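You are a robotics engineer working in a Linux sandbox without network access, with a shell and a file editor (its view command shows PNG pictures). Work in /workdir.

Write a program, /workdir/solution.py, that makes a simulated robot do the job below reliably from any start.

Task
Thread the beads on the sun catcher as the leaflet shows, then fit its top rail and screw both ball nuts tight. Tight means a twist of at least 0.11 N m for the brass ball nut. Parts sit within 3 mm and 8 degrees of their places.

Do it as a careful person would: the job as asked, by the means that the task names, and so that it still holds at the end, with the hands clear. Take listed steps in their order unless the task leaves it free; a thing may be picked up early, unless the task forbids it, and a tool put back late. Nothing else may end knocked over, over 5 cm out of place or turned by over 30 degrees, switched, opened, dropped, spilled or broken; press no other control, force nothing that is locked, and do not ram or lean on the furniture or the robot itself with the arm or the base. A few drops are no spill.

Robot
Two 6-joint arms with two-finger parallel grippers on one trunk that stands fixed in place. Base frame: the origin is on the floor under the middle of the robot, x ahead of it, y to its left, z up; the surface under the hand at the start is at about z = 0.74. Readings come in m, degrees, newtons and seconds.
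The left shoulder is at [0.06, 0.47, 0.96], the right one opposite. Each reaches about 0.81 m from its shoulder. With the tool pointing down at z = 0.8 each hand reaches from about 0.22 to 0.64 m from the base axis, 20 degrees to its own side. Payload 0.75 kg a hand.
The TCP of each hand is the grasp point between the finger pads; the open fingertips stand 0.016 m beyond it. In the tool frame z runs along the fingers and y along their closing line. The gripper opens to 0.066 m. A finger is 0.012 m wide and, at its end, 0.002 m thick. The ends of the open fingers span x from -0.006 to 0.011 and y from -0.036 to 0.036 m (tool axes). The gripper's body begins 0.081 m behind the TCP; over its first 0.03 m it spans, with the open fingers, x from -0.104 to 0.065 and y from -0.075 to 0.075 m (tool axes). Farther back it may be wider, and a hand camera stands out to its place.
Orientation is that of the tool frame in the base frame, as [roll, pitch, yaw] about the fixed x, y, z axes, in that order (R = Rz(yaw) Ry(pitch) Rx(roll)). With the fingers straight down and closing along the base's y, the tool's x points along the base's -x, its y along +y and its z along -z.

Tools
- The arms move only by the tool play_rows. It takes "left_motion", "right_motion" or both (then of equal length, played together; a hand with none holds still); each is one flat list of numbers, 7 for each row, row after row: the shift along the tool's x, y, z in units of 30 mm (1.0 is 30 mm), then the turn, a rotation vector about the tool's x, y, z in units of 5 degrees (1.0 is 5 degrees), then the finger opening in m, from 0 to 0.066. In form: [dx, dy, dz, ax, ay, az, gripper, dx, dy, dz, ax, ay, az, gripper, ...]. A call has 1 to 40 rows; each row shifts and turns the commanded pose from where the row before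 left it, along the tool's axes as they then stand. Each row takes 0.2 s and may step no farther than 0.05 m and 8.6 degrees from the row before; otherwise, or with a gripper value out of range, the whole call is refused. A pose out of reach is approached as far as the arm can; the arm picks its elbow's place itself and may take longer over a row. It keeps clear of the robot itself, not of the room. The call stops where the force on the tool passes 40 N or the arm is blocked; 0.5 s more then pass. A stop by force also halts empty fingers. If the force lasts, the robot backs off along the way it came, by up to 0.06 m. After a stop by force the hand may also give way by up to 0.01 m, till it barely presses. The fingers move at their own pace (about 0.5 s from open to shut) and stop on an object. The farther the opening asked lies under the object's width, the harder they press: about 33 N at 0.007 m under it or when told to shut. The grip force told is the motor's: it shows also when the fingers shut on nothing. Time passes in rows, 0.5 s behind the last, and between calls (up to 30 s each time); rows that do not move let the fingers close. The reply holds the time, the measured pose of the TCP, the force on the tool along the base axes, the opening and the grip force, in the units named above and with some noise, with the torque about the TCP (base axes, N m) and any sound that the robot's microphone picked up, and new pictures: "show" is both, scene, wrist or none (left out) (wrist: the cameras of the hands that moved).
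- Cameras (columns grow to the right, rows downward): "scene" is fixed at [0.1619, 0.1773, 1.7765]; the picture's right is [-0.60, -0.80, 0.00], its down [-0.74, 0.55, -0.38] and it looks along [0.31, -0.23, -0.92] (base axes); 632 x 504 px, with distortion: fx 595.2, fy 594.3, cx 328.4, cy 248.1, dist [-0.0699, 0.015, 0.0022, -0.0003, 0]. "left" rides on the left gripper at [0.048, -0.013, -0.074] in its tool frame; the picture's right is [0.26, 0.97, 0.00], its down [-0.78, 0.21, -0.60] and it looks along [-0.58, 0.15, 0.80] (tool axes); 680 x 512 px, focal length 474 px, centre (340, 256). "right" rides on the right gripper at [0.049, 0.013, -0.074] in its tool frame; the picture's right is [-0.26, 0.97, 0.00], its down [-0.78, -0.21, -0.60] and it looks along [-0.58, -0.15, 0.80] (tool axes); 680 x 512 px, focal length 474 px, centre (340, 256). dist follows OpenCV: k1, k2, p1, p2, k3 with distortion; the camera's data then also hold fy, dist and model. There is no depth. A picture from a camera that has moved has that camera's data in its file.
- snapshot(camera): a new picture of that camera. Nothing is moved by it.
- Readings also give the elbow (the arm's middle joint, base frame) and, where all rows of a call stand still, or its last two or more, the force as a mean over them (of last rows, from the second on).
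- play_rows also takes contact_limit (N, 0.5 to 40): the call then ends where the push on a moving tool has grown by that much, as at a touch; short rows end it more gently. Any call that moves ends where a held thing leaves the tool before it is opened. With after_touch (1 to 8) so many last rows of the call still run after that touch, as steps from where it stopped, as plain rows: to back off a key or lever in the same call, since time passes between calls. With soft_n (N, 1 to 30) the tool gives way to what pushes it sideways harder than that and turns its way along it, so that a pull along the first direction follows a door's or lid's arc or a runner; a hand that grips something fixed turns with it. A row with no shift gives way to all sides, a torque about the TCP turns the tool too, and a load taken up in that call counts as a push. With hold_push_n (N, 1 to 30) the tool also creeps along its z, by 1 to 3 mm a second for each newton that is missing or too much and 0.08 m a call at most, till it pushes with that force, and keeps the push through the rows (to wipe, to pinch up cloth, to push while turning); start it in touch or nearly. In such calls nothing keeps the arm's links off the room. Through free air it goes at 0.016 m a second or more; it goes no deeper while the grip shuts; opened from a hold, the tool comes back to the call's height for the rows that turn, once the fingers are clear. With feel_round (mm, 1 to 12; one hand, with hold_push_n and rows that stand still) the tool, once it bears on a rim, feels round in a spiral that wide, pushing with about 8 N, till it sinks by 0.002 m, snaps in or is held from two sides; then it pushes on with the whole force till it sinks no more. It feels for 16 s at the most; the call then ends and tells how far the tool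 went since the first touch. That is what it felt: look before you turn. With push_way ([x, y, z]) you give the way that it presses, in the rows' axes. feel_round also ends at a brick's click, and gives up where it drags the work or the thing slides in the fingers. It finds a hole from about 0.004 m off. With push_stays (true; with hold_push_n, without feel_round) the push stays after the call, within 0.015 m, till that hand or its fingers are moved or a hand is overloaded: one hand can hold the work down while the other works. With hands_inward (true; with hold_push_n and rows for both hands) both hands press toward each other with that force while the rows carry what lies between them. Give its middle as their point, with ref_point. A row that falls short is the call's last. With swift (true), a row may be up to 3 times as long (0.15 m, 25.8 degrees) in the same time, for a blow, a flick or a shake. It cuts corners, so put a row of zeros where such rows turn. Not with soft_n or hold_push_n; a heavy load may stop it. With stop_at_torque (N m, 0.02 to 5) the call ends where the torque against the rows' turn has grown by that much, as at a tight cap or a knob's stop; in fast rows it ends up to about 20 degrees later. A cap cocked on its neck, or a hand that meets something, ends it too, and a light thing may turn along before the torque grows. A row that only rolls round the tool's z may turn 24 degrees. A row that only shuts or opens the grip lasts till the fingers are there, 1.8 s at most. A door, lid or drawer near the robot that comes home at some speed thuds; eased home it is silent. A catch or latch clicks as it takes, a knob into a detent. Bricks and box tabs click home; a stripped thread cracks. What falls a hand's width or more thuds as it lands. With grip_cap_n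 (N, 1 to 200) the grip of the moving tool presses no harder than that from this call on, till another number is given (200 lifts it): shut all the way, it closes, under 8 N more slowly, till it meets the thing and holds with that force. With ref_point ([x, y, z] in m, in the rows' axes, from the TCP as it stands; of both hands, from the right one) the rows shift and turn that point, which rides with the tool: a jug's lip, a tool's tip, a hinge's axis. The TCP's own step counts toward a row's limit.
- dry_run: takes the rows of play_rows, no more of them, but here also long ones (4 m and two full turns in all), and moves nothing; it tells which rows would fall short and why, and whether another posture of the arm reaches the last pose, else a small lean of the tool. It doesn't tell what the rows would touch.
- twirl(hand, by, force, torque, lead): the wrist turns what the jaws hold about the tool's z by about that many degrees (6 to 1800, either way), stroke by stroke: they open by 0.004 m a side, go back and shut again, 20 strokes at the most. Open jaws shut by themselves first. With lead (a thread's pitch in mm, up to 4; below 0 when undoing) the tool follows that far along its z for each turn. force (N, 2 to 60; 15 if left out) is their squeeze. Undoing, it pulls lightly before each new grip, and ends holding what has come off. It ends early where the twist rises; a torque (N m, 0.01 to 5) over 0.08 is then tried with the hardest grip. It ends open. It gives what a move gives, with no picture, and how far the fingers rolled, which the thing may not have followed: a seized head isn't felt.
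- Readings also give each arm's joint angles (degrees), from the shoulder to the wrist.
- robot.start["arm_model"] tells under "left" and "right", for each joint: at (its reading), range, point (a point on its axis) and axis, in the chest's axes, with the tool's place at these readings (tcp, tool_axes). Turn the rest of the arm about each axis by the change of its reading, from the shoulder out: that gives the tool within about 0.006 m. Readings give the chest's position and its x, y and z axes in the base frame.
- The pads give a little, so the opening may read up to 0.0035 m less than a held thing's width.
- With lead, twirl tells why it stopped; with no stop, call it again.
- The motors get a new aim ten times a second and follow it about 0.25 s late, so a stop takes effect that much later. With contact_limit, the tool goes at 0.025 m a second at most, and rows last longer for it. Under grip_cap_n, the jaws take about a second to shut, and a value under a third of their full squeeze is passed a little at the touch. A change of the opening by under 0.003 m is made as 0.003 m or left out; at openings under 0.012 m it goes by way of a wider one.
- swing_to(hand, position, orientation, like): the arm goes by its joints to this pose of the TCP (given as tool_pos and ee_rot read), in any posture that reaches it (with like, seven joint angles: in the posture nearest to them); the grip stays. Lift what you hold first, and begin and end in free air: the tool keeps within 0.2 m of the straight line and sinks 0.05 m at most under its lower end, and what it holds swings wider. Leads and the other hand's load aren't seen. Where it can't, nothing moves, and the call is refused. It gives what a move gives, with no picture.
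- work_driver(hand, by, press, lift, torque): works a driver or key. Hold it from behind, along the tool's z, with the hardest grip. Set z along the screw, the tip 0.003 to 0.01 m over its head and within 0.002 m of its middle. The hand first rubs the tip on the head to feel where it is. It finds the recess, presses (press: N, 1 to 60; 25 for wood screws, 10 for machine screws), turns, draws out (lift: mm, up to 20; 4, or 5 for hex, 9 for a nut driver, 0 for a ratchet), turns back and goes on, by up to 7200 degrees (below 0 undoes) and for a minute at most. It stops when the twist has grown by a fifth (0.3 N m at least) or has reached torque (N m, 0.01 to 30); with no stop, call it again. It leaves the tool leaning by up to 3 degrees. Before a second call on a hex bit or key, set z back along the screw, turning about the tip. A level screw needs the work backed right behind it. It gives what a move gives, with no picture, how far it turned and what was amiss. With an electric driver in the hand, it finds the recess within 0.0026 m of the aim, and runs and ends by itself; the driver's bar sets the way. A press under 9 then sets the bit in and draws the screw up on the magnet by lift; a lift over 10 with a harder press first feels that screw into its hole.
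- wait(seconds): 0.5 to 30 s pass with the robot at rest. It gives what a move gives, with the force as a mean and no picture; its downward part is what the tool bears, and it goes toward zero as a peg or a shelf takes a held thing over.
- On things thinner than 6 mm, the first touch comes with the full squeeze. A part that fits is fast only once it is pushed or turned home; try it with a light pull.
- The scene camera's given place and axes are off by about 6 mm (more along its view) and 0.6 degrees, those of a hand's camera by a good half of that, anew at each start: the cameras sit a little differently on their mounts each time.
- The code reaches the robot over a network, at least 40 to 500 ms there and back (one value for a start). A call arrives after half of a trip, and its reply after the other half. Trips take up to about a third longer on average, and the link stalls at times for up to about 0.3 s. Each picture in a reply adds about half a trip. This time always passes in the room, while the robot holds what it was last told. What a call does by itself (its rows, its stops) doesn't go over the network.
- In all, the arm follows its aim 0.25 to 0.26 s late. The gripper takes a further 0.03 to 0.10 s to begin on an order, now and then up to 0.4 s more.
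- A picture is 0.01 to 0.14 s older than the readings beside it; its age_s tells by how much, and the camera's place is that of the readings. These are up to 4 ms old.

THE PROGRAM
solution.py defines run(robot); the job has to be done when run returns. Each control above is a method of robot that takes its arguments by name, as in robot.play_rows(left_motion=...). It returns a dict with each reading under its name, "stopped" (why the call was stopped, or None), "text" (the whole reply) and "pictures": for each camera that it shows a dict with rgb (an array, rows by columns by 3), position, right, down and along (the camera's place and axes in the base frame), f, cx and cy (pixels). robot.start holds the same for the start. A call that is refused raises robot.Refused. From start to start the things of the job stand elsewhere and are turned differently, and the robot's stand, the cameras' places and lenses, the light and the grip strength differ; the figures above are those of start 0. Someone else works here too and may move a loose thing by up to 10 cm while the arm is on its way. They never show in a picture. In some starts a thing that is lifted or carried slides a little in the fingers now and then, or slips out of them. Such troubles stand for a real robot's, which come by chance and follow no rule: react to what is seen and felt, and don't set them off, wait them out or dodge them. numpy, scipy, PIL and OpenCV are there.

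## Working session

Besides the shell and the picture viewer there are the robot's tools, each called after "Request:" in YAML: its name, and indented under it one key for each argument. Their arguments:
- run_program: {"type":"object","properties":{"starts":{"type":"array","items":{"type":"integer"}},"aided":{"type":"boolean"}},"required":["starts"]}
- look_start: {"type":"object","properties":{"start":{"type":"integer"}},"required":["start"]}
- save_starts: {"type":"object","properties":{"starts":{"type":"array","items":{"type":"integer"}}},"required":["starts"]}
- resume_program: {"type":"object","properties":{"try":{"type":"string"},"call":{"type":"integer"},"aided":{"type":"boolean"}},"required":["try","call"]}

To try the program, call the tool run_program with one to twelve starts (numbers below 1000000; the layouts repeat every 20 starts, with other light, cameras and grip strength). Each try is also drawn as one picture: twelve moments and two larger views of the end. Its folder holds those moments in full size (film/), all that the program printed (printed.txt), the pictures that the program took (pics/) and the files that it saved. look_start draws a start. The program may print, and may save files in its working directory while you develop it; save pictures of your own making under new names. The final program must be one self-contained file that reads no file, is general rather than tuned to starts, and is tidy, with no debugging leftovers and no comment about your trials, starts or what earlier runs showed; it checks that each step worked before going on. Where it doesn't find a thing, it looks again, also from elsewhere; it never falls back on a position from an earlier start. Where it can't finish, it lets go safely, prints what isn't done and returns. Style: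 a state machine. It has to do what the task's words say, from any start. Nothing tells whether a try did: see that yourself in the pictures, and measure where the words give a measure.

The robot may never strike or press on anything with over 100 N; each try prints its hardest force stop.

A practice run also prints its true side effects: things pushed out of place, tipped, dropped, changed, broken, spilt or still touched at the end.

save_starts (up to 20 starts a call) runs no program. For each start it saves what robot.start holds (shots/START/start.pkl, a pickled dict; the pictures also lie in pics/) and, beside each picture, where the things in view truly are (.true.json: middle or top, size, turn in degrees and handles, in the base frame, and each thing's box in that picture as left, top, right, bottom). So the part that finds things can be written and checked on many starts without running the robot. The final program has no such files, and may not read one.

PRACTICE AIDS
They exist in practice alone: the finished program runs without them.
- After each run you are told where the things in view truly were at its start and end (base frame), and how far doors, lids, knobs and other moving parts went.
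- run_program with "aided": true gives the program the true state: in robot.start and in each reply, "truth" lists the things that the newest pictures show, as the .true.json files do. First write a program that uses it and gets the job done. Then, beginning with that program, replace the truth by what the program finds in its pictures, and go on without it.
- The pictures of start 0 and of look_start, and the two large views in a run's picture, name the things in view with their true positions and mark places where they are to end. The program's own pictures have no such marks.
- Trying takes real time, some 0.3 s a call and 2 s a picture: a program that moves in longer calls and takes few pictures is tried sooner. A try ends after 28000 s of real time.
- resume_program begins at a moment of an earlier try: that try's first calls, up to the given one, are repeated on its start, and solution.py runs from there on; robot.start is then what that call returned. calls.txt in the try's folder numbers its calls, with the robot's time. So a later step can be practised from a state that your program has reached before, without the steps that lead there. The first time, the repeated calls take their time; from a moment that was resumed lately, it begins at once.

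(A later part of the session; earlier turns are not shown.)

```bash
cd /workdir && cat src/e_parts.py src/f_room.py
```

```text
# ------------------------------------------------------------------- parts

def balls_along(a, b, radius):
    """Balls (x, y, z, radius) that cover a stick from a to b."""
    count = int(length(np.subtract(b, a)) / max(radius, 3 * MM)) + 2
    return np.c_[np.linspace(a, b, count), np.full(count, radius)]


def placed(balls, pose):
    return np.c_[pose.out(balls[:, :3]), balls[:, 3]]


def frame_balls(rods=RODS):
    sticks = ([((-99, y, 11), (99, y, 11), 13) for y in (-24, 0, 24)]
              + [((x, 0, 22), (x, 0, ROD_TOP - 2), 2) for x in rods]
              + [((x, 0, 22), (x, 0, STUD_TOP - 4), 5) for x in POSTS])
    return np.vstack([balls_along(np.array(a) * MM, np.array(b) * MM, r * MM) for a, b, r in sticks])


class Part:
    """A bead, a nut or the rail."""

    def __init__(self, kind, pose):
        self.kind, self.pose, self.shape = kind, pose, SHAPES[kind]
        self.points = np.vstack([solid.points for solid in self.shape if not solid.mark])
        self.holes = np.array([solid.mark for solid in self.shape])
        self.width = 2 * self.points[:, 1].max()

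    def __str__(self):
        return self.kind if self.kind in ("nut", "rail") else f"{self.kind} bead"

    def width_across(self, azimuth):
        """Its width for fingers that close at right angles to an azimuth."""
        return np.ptp(self.points @ self.pose.R.T @ turn_z(azimuth)[:, 1])

    @property
    def balls(self):
        if self.kind == "rail":
            return np.vstack([balls_along([-0.097, y, 0], [0.097, y, 0], 5.5 * MM) for y in (-6 * MM, 6 * MM)])
        if self.kind == "nut":
            return np.array([[0, 0, 3.5, 9.1], [0, 0, -6, 9.1]]) * MM
        return np.array([[0, 0, 0, self.width / 2]])

    @property
    def cover(self):
        """The part where it is, as a coarse solid that only hides other outlines."""
        points = self.points if self.kind == "rail" else self.points[::5]
        return Solid(self.pose.out(points * 1.04), (0, 0, 0), trust=np.inf)

    @property
    def stands(self):
        return angle_between(self.pose.axis, UP) < 20

    def resting(self, point, axes, floor):
        """Its pose over a point when it rests on a floor with these axes."""
        return Pose(np.r_[point[:2], floor - np.min(self.points @ axes[2])], axes)

    def righted(self, pose):
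        """The same pose, told with z upward where the part is alike both ways round."""
        flip = pose.axis[2] < 0 and self.kind != "nut"
        return Pose(pose.p, pose.R * [1, -1, -1]) if flip else pose

    def fit(self, view, prior, covariance, reaches=(12, 7, 4, 2.5, 2.5)):
        """A fit of the part and its merit; a hole counts more, as it tells most about the axis.

        A small part that looks a little larger than expected is not taken to be nearer.
        """
        doubt = np.r_[0, 0, 0, prior.p - view.camera.p] / MM * (0.003 if self.kind == "rail" else 0.025)
        wider = covariance + np.outer(doubt, doubt)
        fit = fit_shape(view, self.shape, prior, wider, reaches, gap=3.0)
        pose = prior.nudged(covariance @ np.linalg.solve(wider, prior.step_to(fit.pose)))
        return fit._replace(pose=pose), (1.5 * fit.found - 0.5 * fit.expected) @ (1 + self.holes)

    def best_fit(self, view, guesses, covariance):
        return max((self.fit(view, guess, covariance) for guess in guesses), key=lambda fit: fit[1])

    def centre_on_paint(self, view, floor):
        """The middle of the nearest patch of its colour, or None."""
        x, y = self.pose.p[:2]
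        plan = Plan([view], floor + 11 * MM, MM, (x - 0.035, x + 0.035), (y - 0.035, y + 0.035))
        density = plan.density("gold" if self.kind in ("nut", "yellow") else self.kind)
        nearness = np.exp(-0.5 * (length(plan.grid - self.pose.p) / 0.02) ** 2)
        best = np.unravel_index(np.argmax(density * nearness), density.shape)
        return plan.grid[best] if density[best] > 0.2 else None

    def locate(self, view, floor):
        """Finds the part near its last place, however it lies on the floor; returns whether it is there."""
        if self.kind == "rail":
            axes = turn_z(heading(self.pose.R[:, 0]))
            guesses = [self.resting(self.pose.p + axes @ [x * MM, y * MM, 0], axes, floor)
                       for x in (-5, 0, 5) for y in (-4, 0, 4)]
            self.pose = self.best_fit(view, guesses, spread((1, 1, 3), (4, 4, 1)))[0].pose
            return self.track(view, floor)
        middle = self.centre_on_paint(view, floor)
        if middle is None:
            return False
        leans, yaws = ((93,), range(0, 360, 20)) if self.kind == "nut" else ((56, 90, 124), range(0, 180, 30))
        lies = [np.eye(3), turn_y(180), self.pose.R] + [turn_z(yaw) @ turn_y(lean) for lean in leans for yaw in yaws]
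        guesses = [self.resting(middle, axes, floor) for axes in lies]
        guesses += [guesses[0].shifted(turn_z(yaw) @ [3 * MM, 0, 0]) for yaw in range(0, 360, 90)]
        self.pose = self.best_fit(view, guesses, spread(10, (4, 4, 1)))[0].pose
        return self.track(view, floor)

    def track(self, view, floor):
        """Refines the pose of a part on the floor; returns whether it is still there."""
        axes, turns = self.pose.R, 6
        if angle_between(self.righted(self.pose).axis, UP) < 14:
            axes, turns = turn_z(heading(axes[:, 0])), (0.3, 0.3, 2)
        prior = self.resting(self.pose.p, axes, floor)
        fit, _ = self.fit(view, prior, spread(turns, (2, 2, 0.7)), (8, 5, 3, 2.5))
        self.pose = self.righted(fit.pose)
        note("track", str(self), self.pose.p / MM, round(angle_between(self.pose.axis, UP)), fit.found, fit.expected, pose=self.pose, kind=self.kind)  # DEV
        return support(fit, least=60) > 0.4


# -------------------------------------------------------------------- room

def hand_pieces(opening):
    """The fingers, their knuckles, the camera and the gripper's body as convex pieces in the tool's axes."""
    knuckles = [slab((36, 44, 36), -64, 0) + [2 * MM, side * (opening / 2 + 26 * MM), 0] for side in (1, -1)]
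    camera = slab((26, 60, 26), -80, 0) + [52 * MM, 0, 0]
    body = slab((169, 150, 150), -156, 0) - [19.5 * MM, 0, 0]
    return [finger.points for finger in finger_shape(opening, -50)] + knuckles + [camera, body]


@lru_cache(maxsize=None)
def hand_faces(opening):
    """The hand's corners and its pieces' face planes, with the room that the bulky pieces should keep."""
    hulls = [ConvexHull(piece) for piece in hand_pieces(opening)]
    extra = [0, 0, 4 * MM, 4 * MM, 4 * MM, 6 * MM]
    corners = np.vstack([np.c_[hull.points[hull.vertices], [room] * len(hull.vertices)] for hull, room in zip(hulls, extra)])
    return corners, [np.unique(hull.equations.round(6), axis=0) - [0, 0, 0, room] for hull, room in zip(hulls, extra)]


def clearance(tool, opening, balls):
    """How far a hand stays from some balls; its fingertips may come close to the table."""
    corners, pieces = hand_faces(round(opening, 3))
    local = tool.into(balls[:, :3])
    gaps = [np.min(np.max(local @ faces[:, :3].T + faces[:, 3], axis=1) - balls[:, 3]) for faces in pieces]
    bulky = corners[corners[:, 3] > 0]
    return min(*gaps, np.min(tool.out(bulky[:, :3])[:, 2] - bulky[:, 3]) - FELT)


class Room:
    """What is known of the things on the table."""

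    TRAYS = ((0.168, 0.22), (0.24, 0.24))
    LEAFLET = (0.42, 0.32, 67)

    def __init__(self, calibration):
        self.calibration = calibration
        self.loose, self.mounted = [], []
        self.trays, self.leaflet, self.near_edge = [], None, None
        self.fixtures = np.zeros((0, 4))

    @property
    def frame(self):
        return self.calibration.frame

    def mount(self, part, step):
        """Notes a part as sitting on the frame, in whose axes its pose is then told."""
        part.pose = upright([step.x * MM, 0, step.z * MM])
        self.mounted = [other for other in self.mounted if other is not part] + [part]
        self.calibration.shape = self.frame_shape(self.mounted)

    @staticmethod
    def frame_shape(parts):
        studs = FRAME[-2:]
        if any(part.kind == "rail" for part in parts):
            bare = [x for x in POSTS if not any(part.kind == "nut" and part.pose.p[0] * x > 0 for part in parts)]
            studs = [stud_shape(x, RAIL_TOP, "light")._replace(mark=True) for x in bare]
        return FRAME[:-2] + studs + [part.cover for part in parts]

    def floor(self, point):
        inside = [np.all(abs(tray.into(point)[:2]) < np.array(size) / 2) for tray, size in self.trays]
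        return FELT if any(inside) else TABLE

    def balls(self, without=None, frame=None, rods=RODS):
        """Everything on the table but one part, as balls."""
        frame = frame or self.frame
        return np.vstack([self.fixtures, placed(frame_balls(rods), frame)]
                         + [placed(part.balls, frame @ part.pose) for part in self.mounted if part is not without]
                         + [placed(part.balls, part.pose) for part in self.loose if part is not without])

    def free_spots(self, arm, part):
        """Places for a part, on the table or in a tray, with room around them; the handiest for this arm first."""
        spots = level_grid((self.near_edge + 0.06, 0.6), (-0.5, 0.4), TABLE + 15 * MM, 0.015).reshape(-1, 3)
        balls = self.balls(part)
        room = np.min(cdist(spots, balls[:, :3]) - balls[:, 3], axis=1)
        reach = length((spots - arm.linkage.shoulder)[:, :2])
        cost = length(spots - part.pose.p) + 2 * abs(reach - 0.4) - 4 * np.minimum(room, 0.05)
        return [spots[k] for k in np.argsort(cost) if room[k] > 0.028 and 0.27 < reach[k] < 0.54]

    def hide_frame(self, view):
        for solid in self.calibration.shape:
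            view.block(self.frame.out(solid.points), 4)

    def hide_leaflet(self, view):
        width, height, slope = self.LEAFLET
        top = height * np.array([np.cos(np.radians(slope)), 0, np.sin(np.radians(slope))])
        view.block(self.leaflet.out([np.add(corner, [0, side * width / 2, 0])
                                     for corner in ([0, 0, 0], top, [0.2, 0, 0]) for side in (1, -1)]))

    def find_fixtures(self, views):
        """Finds both trays, the leaflet and the table's near edge."""
        plan = Plan(views, TABLE + 6 * MM)
        pale = (plan.g > 1.035 * plan.r) & (plan.g > 0.6)
        y = plan.grid[..., 1] - self.frame.p[1]
        self.trays, sticks = [], []
        for size, side in zip(self.TRAYS, (1, -1)):
            for tray in plan.boxes(pale & (y * side > 0), np.subtract(size, 0.02), np.r_[-12:13, 78:103], 20 * MM):
                self.trays.append((tray, size))
                corners = tray.out((np.r_[size, 0] / 2 - [5 * MM, 5 * MM, -1.5 * MM]) * [[1, 1, 1], [1, -1, 1], [-1, -1, 1], [-1, 1, 1]])
                sticks += [balls_along(a, b, 5 * MM) for a, b in zip(corners, np.roll(corners, 1, axis=0))]
        printed = (plan.b > 1.1 * plan.r) | plan.walnut
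        behind = plan.grid[..., 0] > max([tray.p[0] + size[0] / 2 for tray, size in self.trays], default=0) - 0.04
        width, height, slope = self.LEAFLET
        strips = plan.boxes(printed & behind, (0.05, width), np.r_[-16:17], 30 * MM)
        if len(self.trays) < 2 or not strips:
            raise Trouble("the trays or the leaflet aren't to be seen")
        bright = plan.share(plan.g > 0.7)[:, abs(y[0]) < 0.35].sum(axis=1)
        rows = plan.grid[:, 0, 0]
        off_table = (bright < 0.5 * plan.seen[:, abs(y[0]) < 0.35].sum(axis=1) + 10) & (rows < self.frame.p[0])
        self.near_edge = np.max(rows[off_table], initial=rows[0])
        self.leaflet = Pose(strips[0].out([-0.025, 0, -6 * MM]), strips[0].R)
        for up in np.arange(0, height, 12 * MM):
            middle = turn_y(-slope) @ [up, 0, -10 * MM]
            sticks.append(balls_along(*self.leaflet.out([middle + [0, side * width / 2, 0] for side in (1, -1)]), 14 * MM))
        self.fixtures = np.vstack(sticks)

    def survey(self, views, least=0.3):
        """Replaces what is known of the loose parts wherever these views show the table."""
        for view in views:
            self.hide_frame(view)
        if self.leaflet is None:
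            self.find_fixtures(views)
        for view in views:
            self.hide_leaflet(view)
        plan = Plan(views, TABLE + 13 * MM, x_range=(self.near_edge, 0.78))
        found = []
        if not any(part.kind == "rail" for part in self.mounted):
            rails = plan.boxes(plan.walnut, np.array(RAIL[:2]) * MM, np.arange(-90, 90, 2), 10 * MM)
            found += [Part("rail", pose) for pose in rails]
        paints = list(Plan.PAINTS)
        density = np.array([plan.density(paint) for paint in paints])
        while density.max() > least:
            k, i, j = np.unravel_index(np.argmax(density), density.shape)
            away = length(plan.grid - plan.grid[i, j])
            kind = paints[k]
            if kind == "gold":
                kind = "nut" if np.median(plan.hue[plan.painted(kind) & (away < 10 * MM)]) < 41.5 else "yellow"
            found.append(Part(kind, upright(plan.grid[i, j])))
            density[:, away < 17 * MM] = 0
            density[k, away < 20 * MM] = 0
        shown = plan.grid[plan.seen]
        self.loose = found + [part for part in self.loose if length(shown - part.pose.p).min() > 12 * MM]
```

```bash
cd /workdir && cat src/g_plans.py
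```

```text
# ------------------------------------------------------------------- plans

PAD = np.array([3.6, 0, 10]) * MM  # The middle of the finger pads, in the tool's axes.
NUT_HOLD = np.array([0.6, 0, 8.5]) * MM  # A nut is held close to the tool's axis.
PLUMB = -26  # At this tilt the camera looks straight down on what the pads hold.
ROD_HOLD = ROD_TOP - 12  # The height at which the frame is carried by its middle rod, in mm.


class Grip(namedtuple("Grip", "azimuth tilt opening hold", defaults=(PAD,))):
    """A way to hold a thing: the tool's direction, the opening before it shuts, and the held point in its axes."""

    @property
    def axes(self):
        return pointing(self.azimuth, self.tilt)

    def at(self, point):
        return Pose(point - self.axes @ self.hold, self.axes)


def cheapest(options, extra=lambda option: 0.0):
    """The best of some (cost, option) pairs, where an extra cost is slow to reckon; (inf, None) if none will do."""
    best = np.inf, None
    for cost, option in sorted(options, key=lambda pair: pair[0]):
        if cost >= best[0]:
            break
        cost += extra(option)
        if cost < best[0]:
            best = cost, option
    return best


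def strain(arm, poses, opening, balls):
    """A cost for a stretched arm and for little room around the hand; infinite where it won't do."""
    if any(arm.ease(pose) < 2 for pose in poses):
        return np.inf
    gap = np.inf
    for pose in poses:
        gap = min(gap, clearance(pose, opening, balls))
        if gap < 0.5 * MM:
            return np.inf
    return 3 * max(0, 5 - gap / MM) ** 2 + max(0, 62 - arm.joints_for(poses[0])[2]) / 2


def grip_strain(arm, grip, point, balls):
    """The strain of coming to a point with a grip, and of leaving upward."""
    pose = grip.at(point)
    back = arm.behind(pose)
    way = [pose, back, arm.above(back), arm.above(pose), arm.reachable(pose.shifted(UP * 0.04)),
           arm.reachable(back.shifted(UP * 0.04))]
    return strain(arm, way, grip.opening, balls)


def best_grip(arm, point, width, tilt, balls, hold=PAD, azimuths=None):
    """The best grip at one tilt for a thing of this width, from any side or from the given ones."""
    bearing = arm.bearing(point)
    azimuths = bearing + np.arange(-160, 161, 10) if azimuths is None else azimuths
    grips = [(abs(wrap(azimuth - bearing)) / 15 + cost, Grip(azimuth, tilt, width + spare * MM, hold))
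             for azimuth in azimuths for spare, cost in ((14, 0), (9, 12), (6, 40))]
    return cheapest(grips, lambda grip: grip_strain(arm, grip, point, balls))


def frame_path(start, goal):
    """Poses from one place of the frame to another; it begins to turn once it is under way."""
    yaw = heading(start.R[:, 0])
    change = wrap(heading(goal.R[:, 0]) - yaw)
    count = int(max(length(goal.p - start.p) / 0.03, abs(change) / 10)) + 2
    return [upright(start.p + (goal.p - start.p) * share, yaw + change * max(0, (share - 0.25) / 0.75))
            for share in np.arange(1, count + 1) / count]


def base_gap(middles, yaw, balls):
    """How far the frame's base stays from some balls, seen from above, for one or more places."""
    offsets = (balls[:, :3] - np.reshape(middles, (-1, 1, 3))) @ turn_z(yaw)
    return np.min(length(np.maximum(abs(offsets[..., :2]) - np.array(BASE[:2]) * MM / 2, 0)) - balls[:, 3], axis=1)


Pick = namedtuple("Pick", "arm part grip")
Turn = namedtuple("Turn", "grip spot axes")
Carry = namedtuple("Carry", "arm grip goal lift")


class Planner:
    """Chooses grips and places. Each method returns (cost, choice), or (inf, None)."""

    def __init__(self, room, arms):
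        self.room, self.arms = room, arms
        self.left, self.right = arms

    def any_grip(self, arm, part, balls=None, tilts=(20, 30, 10, 0, 40, -15, 48, -28)):
        """Some grip by which an arm can look at a part and take it."""
        balls = self.room.balls(part) if balls is None else balls
        for rank, tilt in enumerate(tilts):
            cost, grip = best_grip(arm, part.pose.p, part.width, tilt, balls)
            if grip:
                return cost + 5 * rank, grip
        return np.inf, None

    def threading(self, arm, bead, x):
        """The grips, at one tilt, to take a standing bead and to bring it to the rod at x.

        The camera is unsure of a bead's distance, which does no harm where it looks straight down the hole.
        """
        tip = self.room.frame.out([x * MM, 0, ROD_TOP * MM])
        at_bead, at_rod = self.room.balls(bead), self.room.balls(rods=[rod for rod in RODS if rod != x])
        options = []
        for tilt in sorted(range(-40, 41, 5), key=lambda tilt: abs(tilt - PLUMB)):
            if 1.5 * abs(tilt - PLUMB) > cheapest(options)[0]:
                break
            cost, over_rod = best_grip(arm, tip + UP * 5 * MM, bead.width, tilt, at_rod)
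            if over_rod:
                more, grip = best_grip(arm, bead.pose.p, bead.width, tilt, at_bead)
                options.append((cost + more + 1.5 * abs(tilt - PLUMB), (grip, over_rod)))
        return cheapest(options)

    def railing(self, arm, rail):
        """The grips, at one tilt, to take the rail by its middle and to bring it over the frame."""
        frame, hold = self.room.frame, np.array([3.6, 0, 12.3]) * MM
        balls, options = self.room.balls(rail), []
        for tilt in (0, 10, -10, 20, -20):
            (cost, grip), (more, over_frame) = (
                best_grip(arm, point, rail.width, tilt, near, hold, heading(pose.R[:, 0]) + np.array([0, 180]))
                for point, pose, near in ((rail.pose.p, rail.pose, balls),
                                          (frame.out([0, 0, STUD_TOP * MM]), frame, self.room.balls(rail, rods=()))))
            options.append((cost + more + abs(tilt), (grip, over_frame)))
        return cheapest(options)

    def screwing(self, arm, nut, x):
        """Upright grips with the nut on the tool's axis, so that rolling the tool turns it."""
        hold, top = NUT_HOLD, self.room.frame.out([x * MM, 0, (STUD_TOP + NUT / 2) * MM])
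        cost, grip = best_grip(arm, nut.pose.p, nut.width, 0, self.room.balls(nut), hold)
        wound_back = arm.bearing(top) + np.array([140, 110, 80])
        more, over_stud = best_grip(arm, top, nut.width, 0, self.room.balls(nut), hold, wound_back)
        return cheapest([(cost + more, (grip, over_stud))])

    def mounting(self, arm, part, step):
        """The grips to take a standing part and to bring it to its place."""
        if part.kind == "rail":
            return self.railing(arm, part)
        return (self.screwing if part.kind == "nut" else self.threading)(arm, part, step.x)

    def setting_down(self, arm, part, tilt, rise, azimuths=None):
        """A free spot, and tool axes at a tilt, to set a part down whose middle ends rise above the floor."""
        balls = self.room.balls(part)
        options = []
        for rank, spot in enumerate(self.room.free_spots(arm, part)[:60]):
            if rank > cheapest(options)[0]:
                break
            point = np.r_[spot[:2], self.room.floor(spot) + rise]
            cost, grip = best_grip(arm, point, part.width, tilt, balls, azimuths=azimuths)
            options += [(cost + rank, (point, grip.axes))] if grip else []
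        return cheapest(options)

    def standing_up(self, arm, part):
        """Takes a lying part at one tilt and sets it down at another, so that it stands."""
        balls, rise = self.room.balls(part), part.points[:, 2].max()
        places = {}

        def place(tilt):
            if tilt not in places:
                places[tilt] = self.setting_down(arm, part, tilt, rise)
            return places[tilt]

        options = []
        for axis in (part.pose.axis, -part.pose.axis)[:1 if part.kind == "nut" else 2]:
            lean = angle_between(axis, UP)
            for first in (-32, -25, -15, 0, 15, 30, 40, 48):
                for sense in (1, -1):
                    last = int(np.clip(5 * round((first + sense * lean) / 5), -32, 50))
                    left = abs(lean - abs(last - first))
                    if left < 23:
                        azimuths = heading(axis * sense) + np.array([0, -8, 8])
                        options.append((left + 3 * max(left - 17, 0) + max(abs(first - 9), abs(last - 9)) / 4, (first, last, azimuths)))
        best = np.inf, None
        for cost, (first, last, azimuths) in sorted(options, key=lambda pair: pair[0]):
            for rank, azimuth in enumerate(azimuths):
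                more, grip = best_grip(arm, part.pose.p, part.width, first, balls, azimuths=[azimuth])
                total = cost + more + 15 * (rank > 0)
                if total < best[0] and total + place(last)[0] < best[0]:
                    best = total + place(last)[0], Turn(grip, *place(last)[1])
        return best

    def moving(self, arm, part, handy):
        """Takes a part as it lies and sets it down, turned about the upright, where handy(part) costs least."""
        balls = self.room.balls(part)
        options = []
        for azimuth in heading(part.pose.axis) + np.arange(0, 360, 15):
            askew = 0 if part.stands else 40 * abs(np.sin(np.radians(azimuth - heading(part.pose.axis))))
            options += [(askew + abs(tilt - 10) / 4, (part.width_across(azimuth), tilt, balls, PAD, [azimuth]))
                        for tilt in range(-30, 46, 5)]
        _, way = cheapest(options, lambda way: best_grip(arm, part.pose.p, *way)[0])
        grip = way and best_grip(arm, part.pose.p, *way)[1]
        if not grip:
            return np.inf, None
        pose, rise = part.pose, part.pose.p[2] - self.room.floor(part.pose.p)
        options = []
        for spot in self.room.free_spots(arm, part)[:40:4]:
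            point = np.r_[spot[:2], self.room.floor(spot) + rise]
            for azimuth in arm.bearing(point) + np.arange(-150, 151, 30):
                turned = grip._replace(azimuth=azimuth)
                if grip_strain(arm, turned, point, balls) < 30:
                    part.pose = Pose(point, turned.axes @ grip.axes.T @ pose.R)
                    options.append((handy(part)[0], Turn(grip, point, turned.axes)))
                    part.pose = pose
            if cheapest(options)[0] < 60:
                break
        return cheapest(options)

    def reach_cost(self, middles, yaw):
        """How badly the arms have to stretch to work on the frame at some places."""
        def farthest(arm, xs):
            spots = np.reshape(middles, (-1, 1, 3)) + np.outer(xs, turn_z(yaw)[:, 0]) * MM
            return length((spots - arm.linkage.shoulder)[..., :2]).max(axis=1) / MM

        posts, rods = farthest(self.right, POSTS), farthest(self.left, RODS)
        cost = np.maximum(posts - 505, 0) ** 2 / 40 + np.maximum(rods - 640, 0) ** 2 / 50
        return np.where((posts < 562) & (rods < 700), cost, np.inf)

    def crowding(self, frame):
        """How hard the loose parts near the frame are to take with the frame at a place."""
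        near = [part for part in self.room.loose if part.kind != "rail" and length(part.pose.p - frame.p) < 0.2]
        costs = [min(self.any_grip(arm, part, self.room.balls(part, frame))[0]
                     for arm in ([self.right] if part.kind == "nut" else self.arms)) for part in near]
        return sum(min(cost / 3, 150) for cost in costs)

    def carrying(self, goal):
        """The arm, grip and lift to carry the frame to a goal."""
        start, others = self.room.frame, self.room.balls(frame=upright([0, 0, 0]))
        path = frame_path(start, goal)
        low, high = others[abs(others[:, 2] - TABLE) < 0.045], others[others[:, 2] > TABLE + 0.03]
        gaps = [min(base_gap(pose.p, heading(pose.R[:, 0]), balls)[0] for pose in path) for balls in (low, high)]
        if gaps[1] < 8 * MM:
            return np.inf, None
        lift = 0.014 if gaps[0] > 8 * MM else 0.042
        point, balls = start.p + UP * ROD_HOLD * MM, self.room.balls(rods=(RODS[0], RODS[2]))
        change = wrap(heading(goal.R[:, 0]) - heading(start.R[:, 0]))

        def effort(choice):
            arm, grip = choice
            way = [(pose @ start.inverse() @ grip.at(point)).shifted(UP * (lift + 0.035)) for pose in path]
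            return grip_strain(arm, grip, point, balls) + strain(arm, way, 0.0, others)

        choices = [(abs(tilt - 20) / 3 + max(abs(twist), abs(end)) / 5, (arm, Grip(arm.bearing(point) + twist, tilt, 0.022)))
                   for arm in self.arms for tilt in range(0, 46, 5) for twist in range(-100, 101, 10)
                   for end in [wrap(arm.bearing(point) + twist + change - arm.bearing(goal.p))]]
        cost, choice = cheapest(choices, effort)
        return (cost + 20 * (lift > 0.02), Carry(*choice, goal, lift)) if choice else (np.inf, None)

    def frame_place(self):
        """A way to carry the frame to a free place where both arms can work on it."""
        start, others = self.room.frame, self.room.balls(frame=upright([0, 0, 0]))
        others = others[(abs(others[:, 2] - TABLE) < 0.04) & (abs(others[:, 1] + 0.06) < 0.3)]
        grid = level_grid((0.26, 0.5), (-0.2, 0.06), TABLE, 5 * MM).reshape(-1, 3)
        places = []
        for change in range(-110, 111, 5):
            yaw = heading(start.R[:, 0]) + change
            margins = grid[:, 0] - abs(turn_z(yaw)[0, :2]) @ BASE[:2] * MM / 2 - self.room.near_edge
            middles = grid[(self.reach_cost(grid, yaw) < np.inf) & (margins > 5 * MM)]
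            margins = margins[(self.reach_cost(grid, yaw) < np.inf) & (margins > 5 * MM)]
            gaps = base_gap(middles, yaw, others)
            costs = (self.reach_cost(middles, yaw) + np.maximum(30 - gaps / MM, 0) ** 2 / 8 + abs(change) / 6
                     + np.maximum(35 - margins / MM, 0) ** 2 / 25 + 60 * length(middles - start.p))
            places += [(cost, middle, yaw) for cost, middle, gap in zip(costs, middles, gaps) if gap > 10 * MM]
        tried, best = [], (np.inf, None)
        for cost, middle, yaw in sorted(places, key=lambda place: place[0]):
            if len(tried) == 25 or cost >= best[0]:
                break
            if all(length(middle - other) / 0.02 + abs(yaw - turned) / 20 > 1 for other, turned in tried):
                tried.append((middle, yaw))
                more, carry = self.carrying(upright(middle, yaw))
                if cost + more < best[0]:
                    best = cheapest([best, (cost + more + self.crowding(carry.goal), carry)])
        return best
```

```bash
cd /workdir && cat src/h_worker.py
```

```text
# ------------------------------------------------------------------ skills

# Where each camera is aimed to see its side of the table: x, y and the tool's tilt.
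SURVEY = {"left": ((0.28, 0.32, -20), (0.42, 0.32, -10), (0.56, 0.28, -5), (0.55, 0.1, -5), (0.4, 0.1, -10),
                   (0.27, 0.04, -15)),
          "right": ((0.28, -0.46, -20), (0.42, -0.46, -10), (0.56, -0.44, -5), (0.55, -0.25, -5), (0.4, -0.25, -10),
                    (0.27, -0.2, -15))}
DRIFT = 0.4 * MM  # Going down, the tool drifts away from its shoulder by about this much.


class Worker:
    """Looking, taking and putting down. The pose of the held part is told in its tool's axes."""

    def __init__(self, robot):
        self.link = Link(robot)
        self.left, self.right = self.arms = [Arm(self.link, side) for side in ("left", "right")]
        self.calibration = Calibration(self.arms)
        self.room = Room(self.calibration)
        self.planner = Planner(self.room, self.arms)
        self.arm, self.held, self.origin = self.left, None, None

    def use(self, arm):
        """Makes an arm the working one, after parking the other."""
        if arm is not self.arm:
            self.park()
        self.arm = arm
        return arm

    def travel(self, *poses, **options):
        """Goes over the frame's top to the first pose, then on through the others."""
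        detour = [self.arm.above(pose) for pose in (self.arm.tool, poses[0]) if pose.p[2] < SAFE - 5 * MM]
        self.arm.go(*detour, *poses, **options)

    def park(self):
        if length(self.arm.tool.p - self.arm.home.p) > 0.03:
            self.travel(self.arm.home, rest=0)

    def look_at(self, point, twist=0, tilt=0, distance=0.3):
        """A picture of a point, from the nearest pose to the wished one that the arm can take."""
        arm = self.arm
        wishes = [(abs(dt) / 10 + abs(dd) / 0.04 + abs(twist) * (1 - share) / 15, twist * share, tilt + dt, distance + dd)
                  for share in (1, 0.6, 0.3, 0) for dt in range(-30, 41, 5) for dd in np.arange(0, 0.25, 0.02)]
        for _, turned, tilted, away in sorted(wishes):
            pose = arm.aimed_at(point, arm.bearing(point) + turned, tilted, away)
            if pose.p[2] > SAFE - 5 * MM and tilted < 40 and arm.ease(pose) > 3:
                self.travel(pose, rest=2, show="wrist", grip=None if self.held else arm.WIDE)
                return arm.look()
        raise Trouble(f"the {arm.side} camera can't be aimed at {point.round(2)}")

    def search_fingers(self):
        """Two pictures in which the fingertips were found, each at another opening."""
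        arm, views = self.arm, []
        for opening, twist in ((0.05, 0), (0.025, 0), (0.04, 35), (0.03, -35), (0.045, -70)):
            arm.swing_to(Pose(arm.home.p, turn_z(twist) @ arm.home.R))
            arm.set_grip(opening, show="wrist")
            view = arm.look()
            views += [view] * self.calibration.see_fingers(view)
            if len(views) == 2:
                return views
        raise Trouble(f"the {arm.side} camera doesn't show the fingers")

    def search_frame(self, moved):
        for aside, twist in (((0, 0), 0), ((-0.06, 0), 25), ((0.06, 0), -25), ((0, 0.1), 0), ((0, -0.1), 0)):
            view = self.look_at(self.room.frame.p + [*aside, 0.04], twist, 5, 0.38)
            if self.calibration.find_frame(view, moved):
                return view
        raise Trouble("the frame isn't to be seen")

    def circle_frame(self, stations):
        """Looks at the frame from some (twist, tilt, distance); returns the pictures that showed it."""
        views = (self.look_at(self.room.frame.p + UP * 0.07, *station) for station in stations)
        return [view for view in views if self.calibration.see_frame(view, (16, 10, 6, 4, 2.5, 2.5))]

    def carry_frame(self, goal, grip, lift):
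        """Carries the frame by its middle rod to a new place."""
        arm, sighting = self.arm, Sighting(self.room)
        self.travel(arm.behind(grip.at(sighting.point(0, ROD_HOLD))), grip=grip.opening, rest=2, show="wrist")
        sighting.update(arm.look())
        arm.go(grip.at(sighting.point(0, ROD_HOLD + 40)), rest=0)
        arm.hover(grip.at(sighting.point(0, ROD_HOLD + 20)).p, 1.2 * MM)
        sighting.update(arm.look())
        arm.sink(grip.at(sighting.point(0, ROD_HOLD)).p[2])
        start, taken = sighting.pose, arm.tool
        note("rod at", taken.into(sighting.point(0, ROD_HOLD)) / MM)  # DEV
        arm.set_grip(0.0, rest=5)
        arm.rise_to(taken.p[2] + lift)
        note("lifted", (arm.tool.p - taken.p) / MM, arm.opening)  # DEV
        for pose in frame_path(start, goal):
            aim = (pose @ start.inverse() @ taken).shifted(UP * lift)
            arm.move(aim.shifted(arm.aim.p - arm.tool.p), step=0.008, rest=0)
            note("carried", (arm.tool.p - aim.p) / MM)  # DEV
        arm.shift((aim.p - arm.tool.p) * [1, 1, 0], step=0.005)
        arm.rise_to(taken.p[2] + MM)
        arm.shift(-UP * 6 * MM, step=0.003)
        note("set down", (arm.tool.p - aim.p + UP * lift) / MM, (arm.aim.p - arm.tool.p) / MM)  # DEV
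        self.calibration.put_frame(arm.tool @ taken.inverse() @ start, 5, 6)
        self.let_go(27 * MM)
        arm.shift(UP * 0.03, step=0.012)

    def inspect(self, part, grip):
        """Finds a loose part from behind the pose that would take it."""
        if grip:
            self.travel(self.arm.behind(grip.at(part.pose.p)), grip=max(grip.opening, 0.045), rest=2, show="wrist")
        view = self.arm.look() if grip else self.look_at(part.pose.p, distance=0.22)
        self.room.hide_frame(view)
        if not part.locate(view, self.room.floor(part.pose.p)):
            raise Trouble(f"the {part} isn't where it was")
        self.room.loose = [other for other in self.room.loose
                           if other is part or length(other.pose.p - part.pose.p) > 15 * MM]

    def take(self, part, grip):
        """Takes a part that has just been inspected, and finds how it lies in the fingers."""
        arm, floor = self.arm, self.room.floor(part.pose.p)
        over = UP * (part.pose.out(part.points)[:, 2].max() - part.pose.p[2] + 10 * MM)
        arm.go(grip.at(part.pose.p + over + UP * 0.02), grip=grip.opening, rest=0)
        for _ in range(3):
            arm.hover(grip.at(part.pose.p + over).p, 1.3 * MM)
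            if not part.track(arm.look(), floor):
                raise Trouble(f"the {part} isn't where it was")
            miss = (arm.tool.out(grip.hold) - part.pose.p) @ turn_z(grip.azimuth)
            if abs(miss[0]) < 2 * MM and abs(miss[1]) < 1.5 * MM:
                break
        arm.sink(grip.at(part.pose.p).p[2])
        left = arm.tool.p[2] - grip.at(part.pose.p).p[2]
        note("grasp", str(part), grip[:3], "at", arm.tool.into(part.pose.p) / MM, "left", left / MM)  # DEV
        if left > 5 * MM:
            raise Trouble(f"the fingers don't get down around the {part}")
        in_hand = arm.tool.inverse() @ part.pose
        arm.set_grip(0.0, rest=5, grip_cap_n=200)
        self.room.loose.remove(part)
        self.origin = part.pose.p, grip.axes
        self.held, part.pose = part, Pose(in_hand.p * [1, 0, 1], in_hand.R)
        if arm.shift(UP * 0.035, step=0.012, rest=1, show="wrist"):
            raise Trouble(f"the {part} didn't come up")
        self.check_grip()
        self.see_held(arm.look(), 2.0)

    def check_grip(self):
        if self.arm.opening < self.held.width - 7 * MM:
            raise Trouble(f"the {self.held} isn't in the fingers")

    def see_held(self, view, play=1.0):
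        """Finds the held part's pose in the fingers; returns whether it showed.

        It counts as having slid only if that fits clearly better.
        """
        part, before = self.held, view.tool @ self.held.pose
        turns = np.array([0.4, 1.0, 0.4] if part.kind == "rail" else [1.5, 2.0, 1.5]) * play
        fit, merit = part.fit(view, before, spread(turns, np.array([0.3, 0.15, 0.4]) * play, view.tool.R), (6, 4, 2.5, 2.5))
        guesses = [np.zeros(6)]
        if min(support(fit) + 0.1, support(fit, part.holes, 1) if fit.expected[part.holes].sum() > 8 else 1) < 0.75:
            guesses += [np.r_[roll, pitch, 0, 0, 0, 0] for roll in (0, -8, 8) for pitch in (0, -8, 8, -18, 18)][1:]
            guesses += [np.r_[0, pitch, 0, x, 0, z] for pitch in (0, -12, 12) for x in (-3, 0, 3) for z in (-3, 0, 3) if x or z]
        slid, more = part.best_fit(view, [view.tool @ part.pose.nudged(guess) for guess in guesses],
                                   spread(2.5 * turns, (1.5, 0.25, 1.5), view.tool.R))
        note("held", str(part), round(view.opening / MM, 1), part.pose.step_to(view.tool.inverse() @ fit.pose), view.tool.into(fit.pose.p) / MM, fit.found, fit.expected, len(guesses), round(more - merit), *(["SLID", part.pose.step_to(view.tool.inverse() @ slid.pose), slid.found] if more > merit + 0.3 * fit.expected.sum() else []), pose=fit.pose, slid=slid.pose, kind=part.kind)  # DEV
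        if more > merit + 0.3 * fit.expected.sum():
            fit = slid
        if support(fit, least=40) < 0.3:
            return False
        part.pose = view.tool.inverse() @ fit.pose
        view.block(fit.pose.out(part.points), 3)
        return True

    def watch_held(self, play=1.0):
        """A picture in which the held part has been found."""
        view = self.arm.look()
        self.check_grip()
        if not self.see_held(view, play):
            raise Trouble(f"the {self.held} isn't to be seen in the fingers")
        return view

    def sight(self, sighting, loose=0.0):
        """Finds both the held part and the frame in one picture."""
        sighting.update(self.watch_held(1 + loose), loose)

    def put_down(self, spot, axes):
        """Sets the held part down at a spot with the tool at these axes."""
        arm, part, floor = self.arm, self.held, self.room.floor(spot)

        def tool_pose():
            return Pose(part.resting(spot, axes @ part.pose.R, floor).p - axes @ part.pose.p, axes)

        self.travel(tool_pose().shifted(UP * 0.04), tool_pose().shifted(UP * 0.015), rest=1, show="wrist")
        self.check_grip()
        self.see_held(arm.look())
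        arm.sink(tool_pose().p[2] - 1.5 * MM, 5 * MM, 2.5)
        note("put", str(part), "left", (arm.tool.p - tool_pose().p)[2] / MM, "lean", angle_between(arm.tool.R @ part.pose.axis, UP))  # DEV
        part.pose = arm.tool @ part.pose
        self.let_go(13 * MM)
        self.room.loose.append(part)
        arm.shift(UP * 0.02 - arm.tool.axis * 0.01, -arm.tool.axis * 0.03, rest=1)

    def let_go(self, spare):
        self.arm.set_grip(min(self.arm.opening + spare, Arm.WIDE), rest=4)
        self.held = None


class Sighting:
    """The frame's pose as one arm sees it from close by, which is truer for that arm than the calibration's."""

    def __init__(self, room):
        self.room, self.pose = room, room.frame
        self.covariance = spread((0.25, 0.25, 0.8), (2.0, 2.0, 0.7))

    def update(self, view, loose=0.0):
        """Fits what a picture shows of the frame; loose (mm) allows for a push since the last one."""
        for play, reaches in ((loose, (14, 8, 5, 3, 2.5)), (loose + 4, (30, 20, 14, 8, 5, 3, 2.5))):
            covariance = self.covariance + spread((0.08 + 0.2 * loose, 0.08 + 0.2 * loose, 0.08 + 0.4 * play),
                                                  (0.25 + play, 0.25 + play, 0.25 + 0.3 * loose))
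            fit = fit_shape(view, self.room.calibration.shape, self.pose, covariance, reaches, gap=3.0)
            note("frame", self.room.frame.step_to(fit.pose), fit.found[:8], fit.expected[:8], pose=fit.pose, shape=[tuple(s) for s in self.room.calibration.shape])  # DEV
            if fit.expected.sum() < 15:
                return
            if support(fit) > 0.5:
                self.pose, self.covariance = fit.pose, np.linalg.inv(np.linalg.inv(covariance) + fit.info)
                return
        raise Trouble("the frame isn't where it was")

    def point(self, x, z):
        return self.pose.out([x * MM, 0, z * MM])


class Insertion:
    """Brings the hole of the held bead or nut onto the rod or stud at x. Places on the frame are in mm."""

    def __init__(self, worker, x, axes):
        self.worker, self.arm, self.part, self.x, self.axes = worker, worker.arm, worker.held, x, axes
        self.top, self.height = (STUD_TOP, NUT) if self.part.kind == "nut" else (ROD_TOP, BEAD)
        self.sighting = Sighting(worker.room)

    @property
    def mouth(self):
        """The lower end of the hole, in the tool's axes."""
        return self.part.pose.out([0, 0, -self.height / 2 * MM])

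    @property
    def lean(self):
        return angle_between(self.arm.tool.R @ self.part.pose.axis, UP)

    def miss(self):
        """Where the mouth is, from the tip, in mm."""
        return (self.arm.tool.out(self.mouth) - self.sighting.point(self.x, self.top)) / MM

    def tool_over(self, gap, aside=0.0):
        """The tool pose that holds the part upright with its mouth a gap above the tip."""
        axes = swing(self.axes @ self.part.pose.axis, UP) @ self.axes
        if angle_between(axes[:, 2], self.axes[:, 2]) > (4 if self.part.kind == "nut" else 16):
            raise Trouble(f"the {self.part} has turned in the fingers")
        return Pose(self.sighting.point(self.x + aside, self.top + gap) - axes @ self.mouth, axes)

    def look_beside(self, side, go, loose=0.0):
        """Looks at the tip where the picture isn't hidden by the part or the fingers."""
        pose = self.tool_over(32)
        camera = pose @ self.arm.mount()
        ray, tip = camera.R @ [0.17 * side, -0.36, 1], self.sighting.point(self.x, self.top) - camera.p
        go(self.arm.reachable(pose.shifted(tip - ray * tip[2] / ray[2])), rest=3, show="wrist")
        self.worker.sight(self.sighting, loose)

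    def take_up(self, gap):
        """Lowers the part's known place along the camera's line of sight, where a touch showed a gap (mm) too much."""
        ray = unit(self.part.pose.p - self.arm.mount().p)
        self.part.pose = self.part.pose.shifted(ray * gap * MM / -(self.arm.tool.R @ ray)[2])

    def feel_rail(self):
        """Sets the nut on the rail for a moment, which tells how far it stands out of the fingers."""
        arm, aside = self.arm, -22 * np.sign(self.x)
        arm.go(self.tool_over(22, aside), rest=0)
        arm.hover(self.tool_over(RAIL_TOP - self.top + 4, aside).p, 2 * MM)
        arm.sink(arm.tool.p[2] - (self.miss()[2] + self.top - RAIL_TOP + 4) * MM, 3 * MM)
        note("felt", self.miss()[2] + self.top - RAIL_TOP, arm.read("contact_force"))  # DEV
        self.take_up(np.clip(self.miss()[2] + self.top - RAIL_TOP, -3, 3))
        arm.shift(UP * 0.03, step=0.012)

    def slip_on(self, depth):
        """Lowers the part by depth (mm) over the tip, trying again where it lands on its rim."""
        arm = self.arm
        self.look_beside(-1, self.worker.travel)
        self.look_beside(1, arm.go)
        if self.part.kind == "nut":
            self.feel_rail()
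        arm.go(self.tool_over(22), rest=0)
        for attempt in range(12):
            drift = turn_z(arm.bearing(arm.tool.p))[:, 0] * DRIFT
            arm.hover(self.sighting.point(self.x, self.top + 3.5) - arm.tool.R @ self.mouth - drift, 0.65 * MM)
            self.worker.sight(self.sighting)
            note("over", self.miss() @ turn_z(arm.bearing(arm.tool.p)), "lean", self.lean)  # DEV
            if self.lean > 3:
                arm.shift(UP * 0.02)
                arm.go(self.tool_over(22), rest=0)
            elif length((self.miss() + drift / MM)[:2]) < 0.9:
                if self.lower(depth):
                    return
                arm.shift(UP * 0.03, step=0.012)
                self.look_beside((-1) ** attempt, arm.go, 1.5)
                arm.go(self.tool_over(22), rest=0)
        raise Trouble(f"the {self.part} doesn't go on")

    def lower(self, depth):
        """Goes down onto the tip; returns whether the tip has entered the hole."""
        arm = self.arm
        touched = arm.sink(arm.tool.p[2] - (self.miss()[2] + depth) * MM, 4 * MM)
        gap = self.miss()[2]
        note("touch", touched, self.miss() @ turn_z(arm.bearing(arm.tool.p)), arm.read("contact_force"))  # DEV
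        self.worker.sight(self.sighting, 0.7)
        note("in", self.miss() @ turn_z(arm.bearing(arm.tool.p)), self.lean, arm.read("contact_force"))  # DEV
        if length(self.miss()[:2]) < 3 and self.miss()[2] < (-1.3 if self.part.kind == "nut" else -5.5):
            return True
        if touched:
            self.take_up(np.clip(gap - 0.3, 0, 2))
        return False
```

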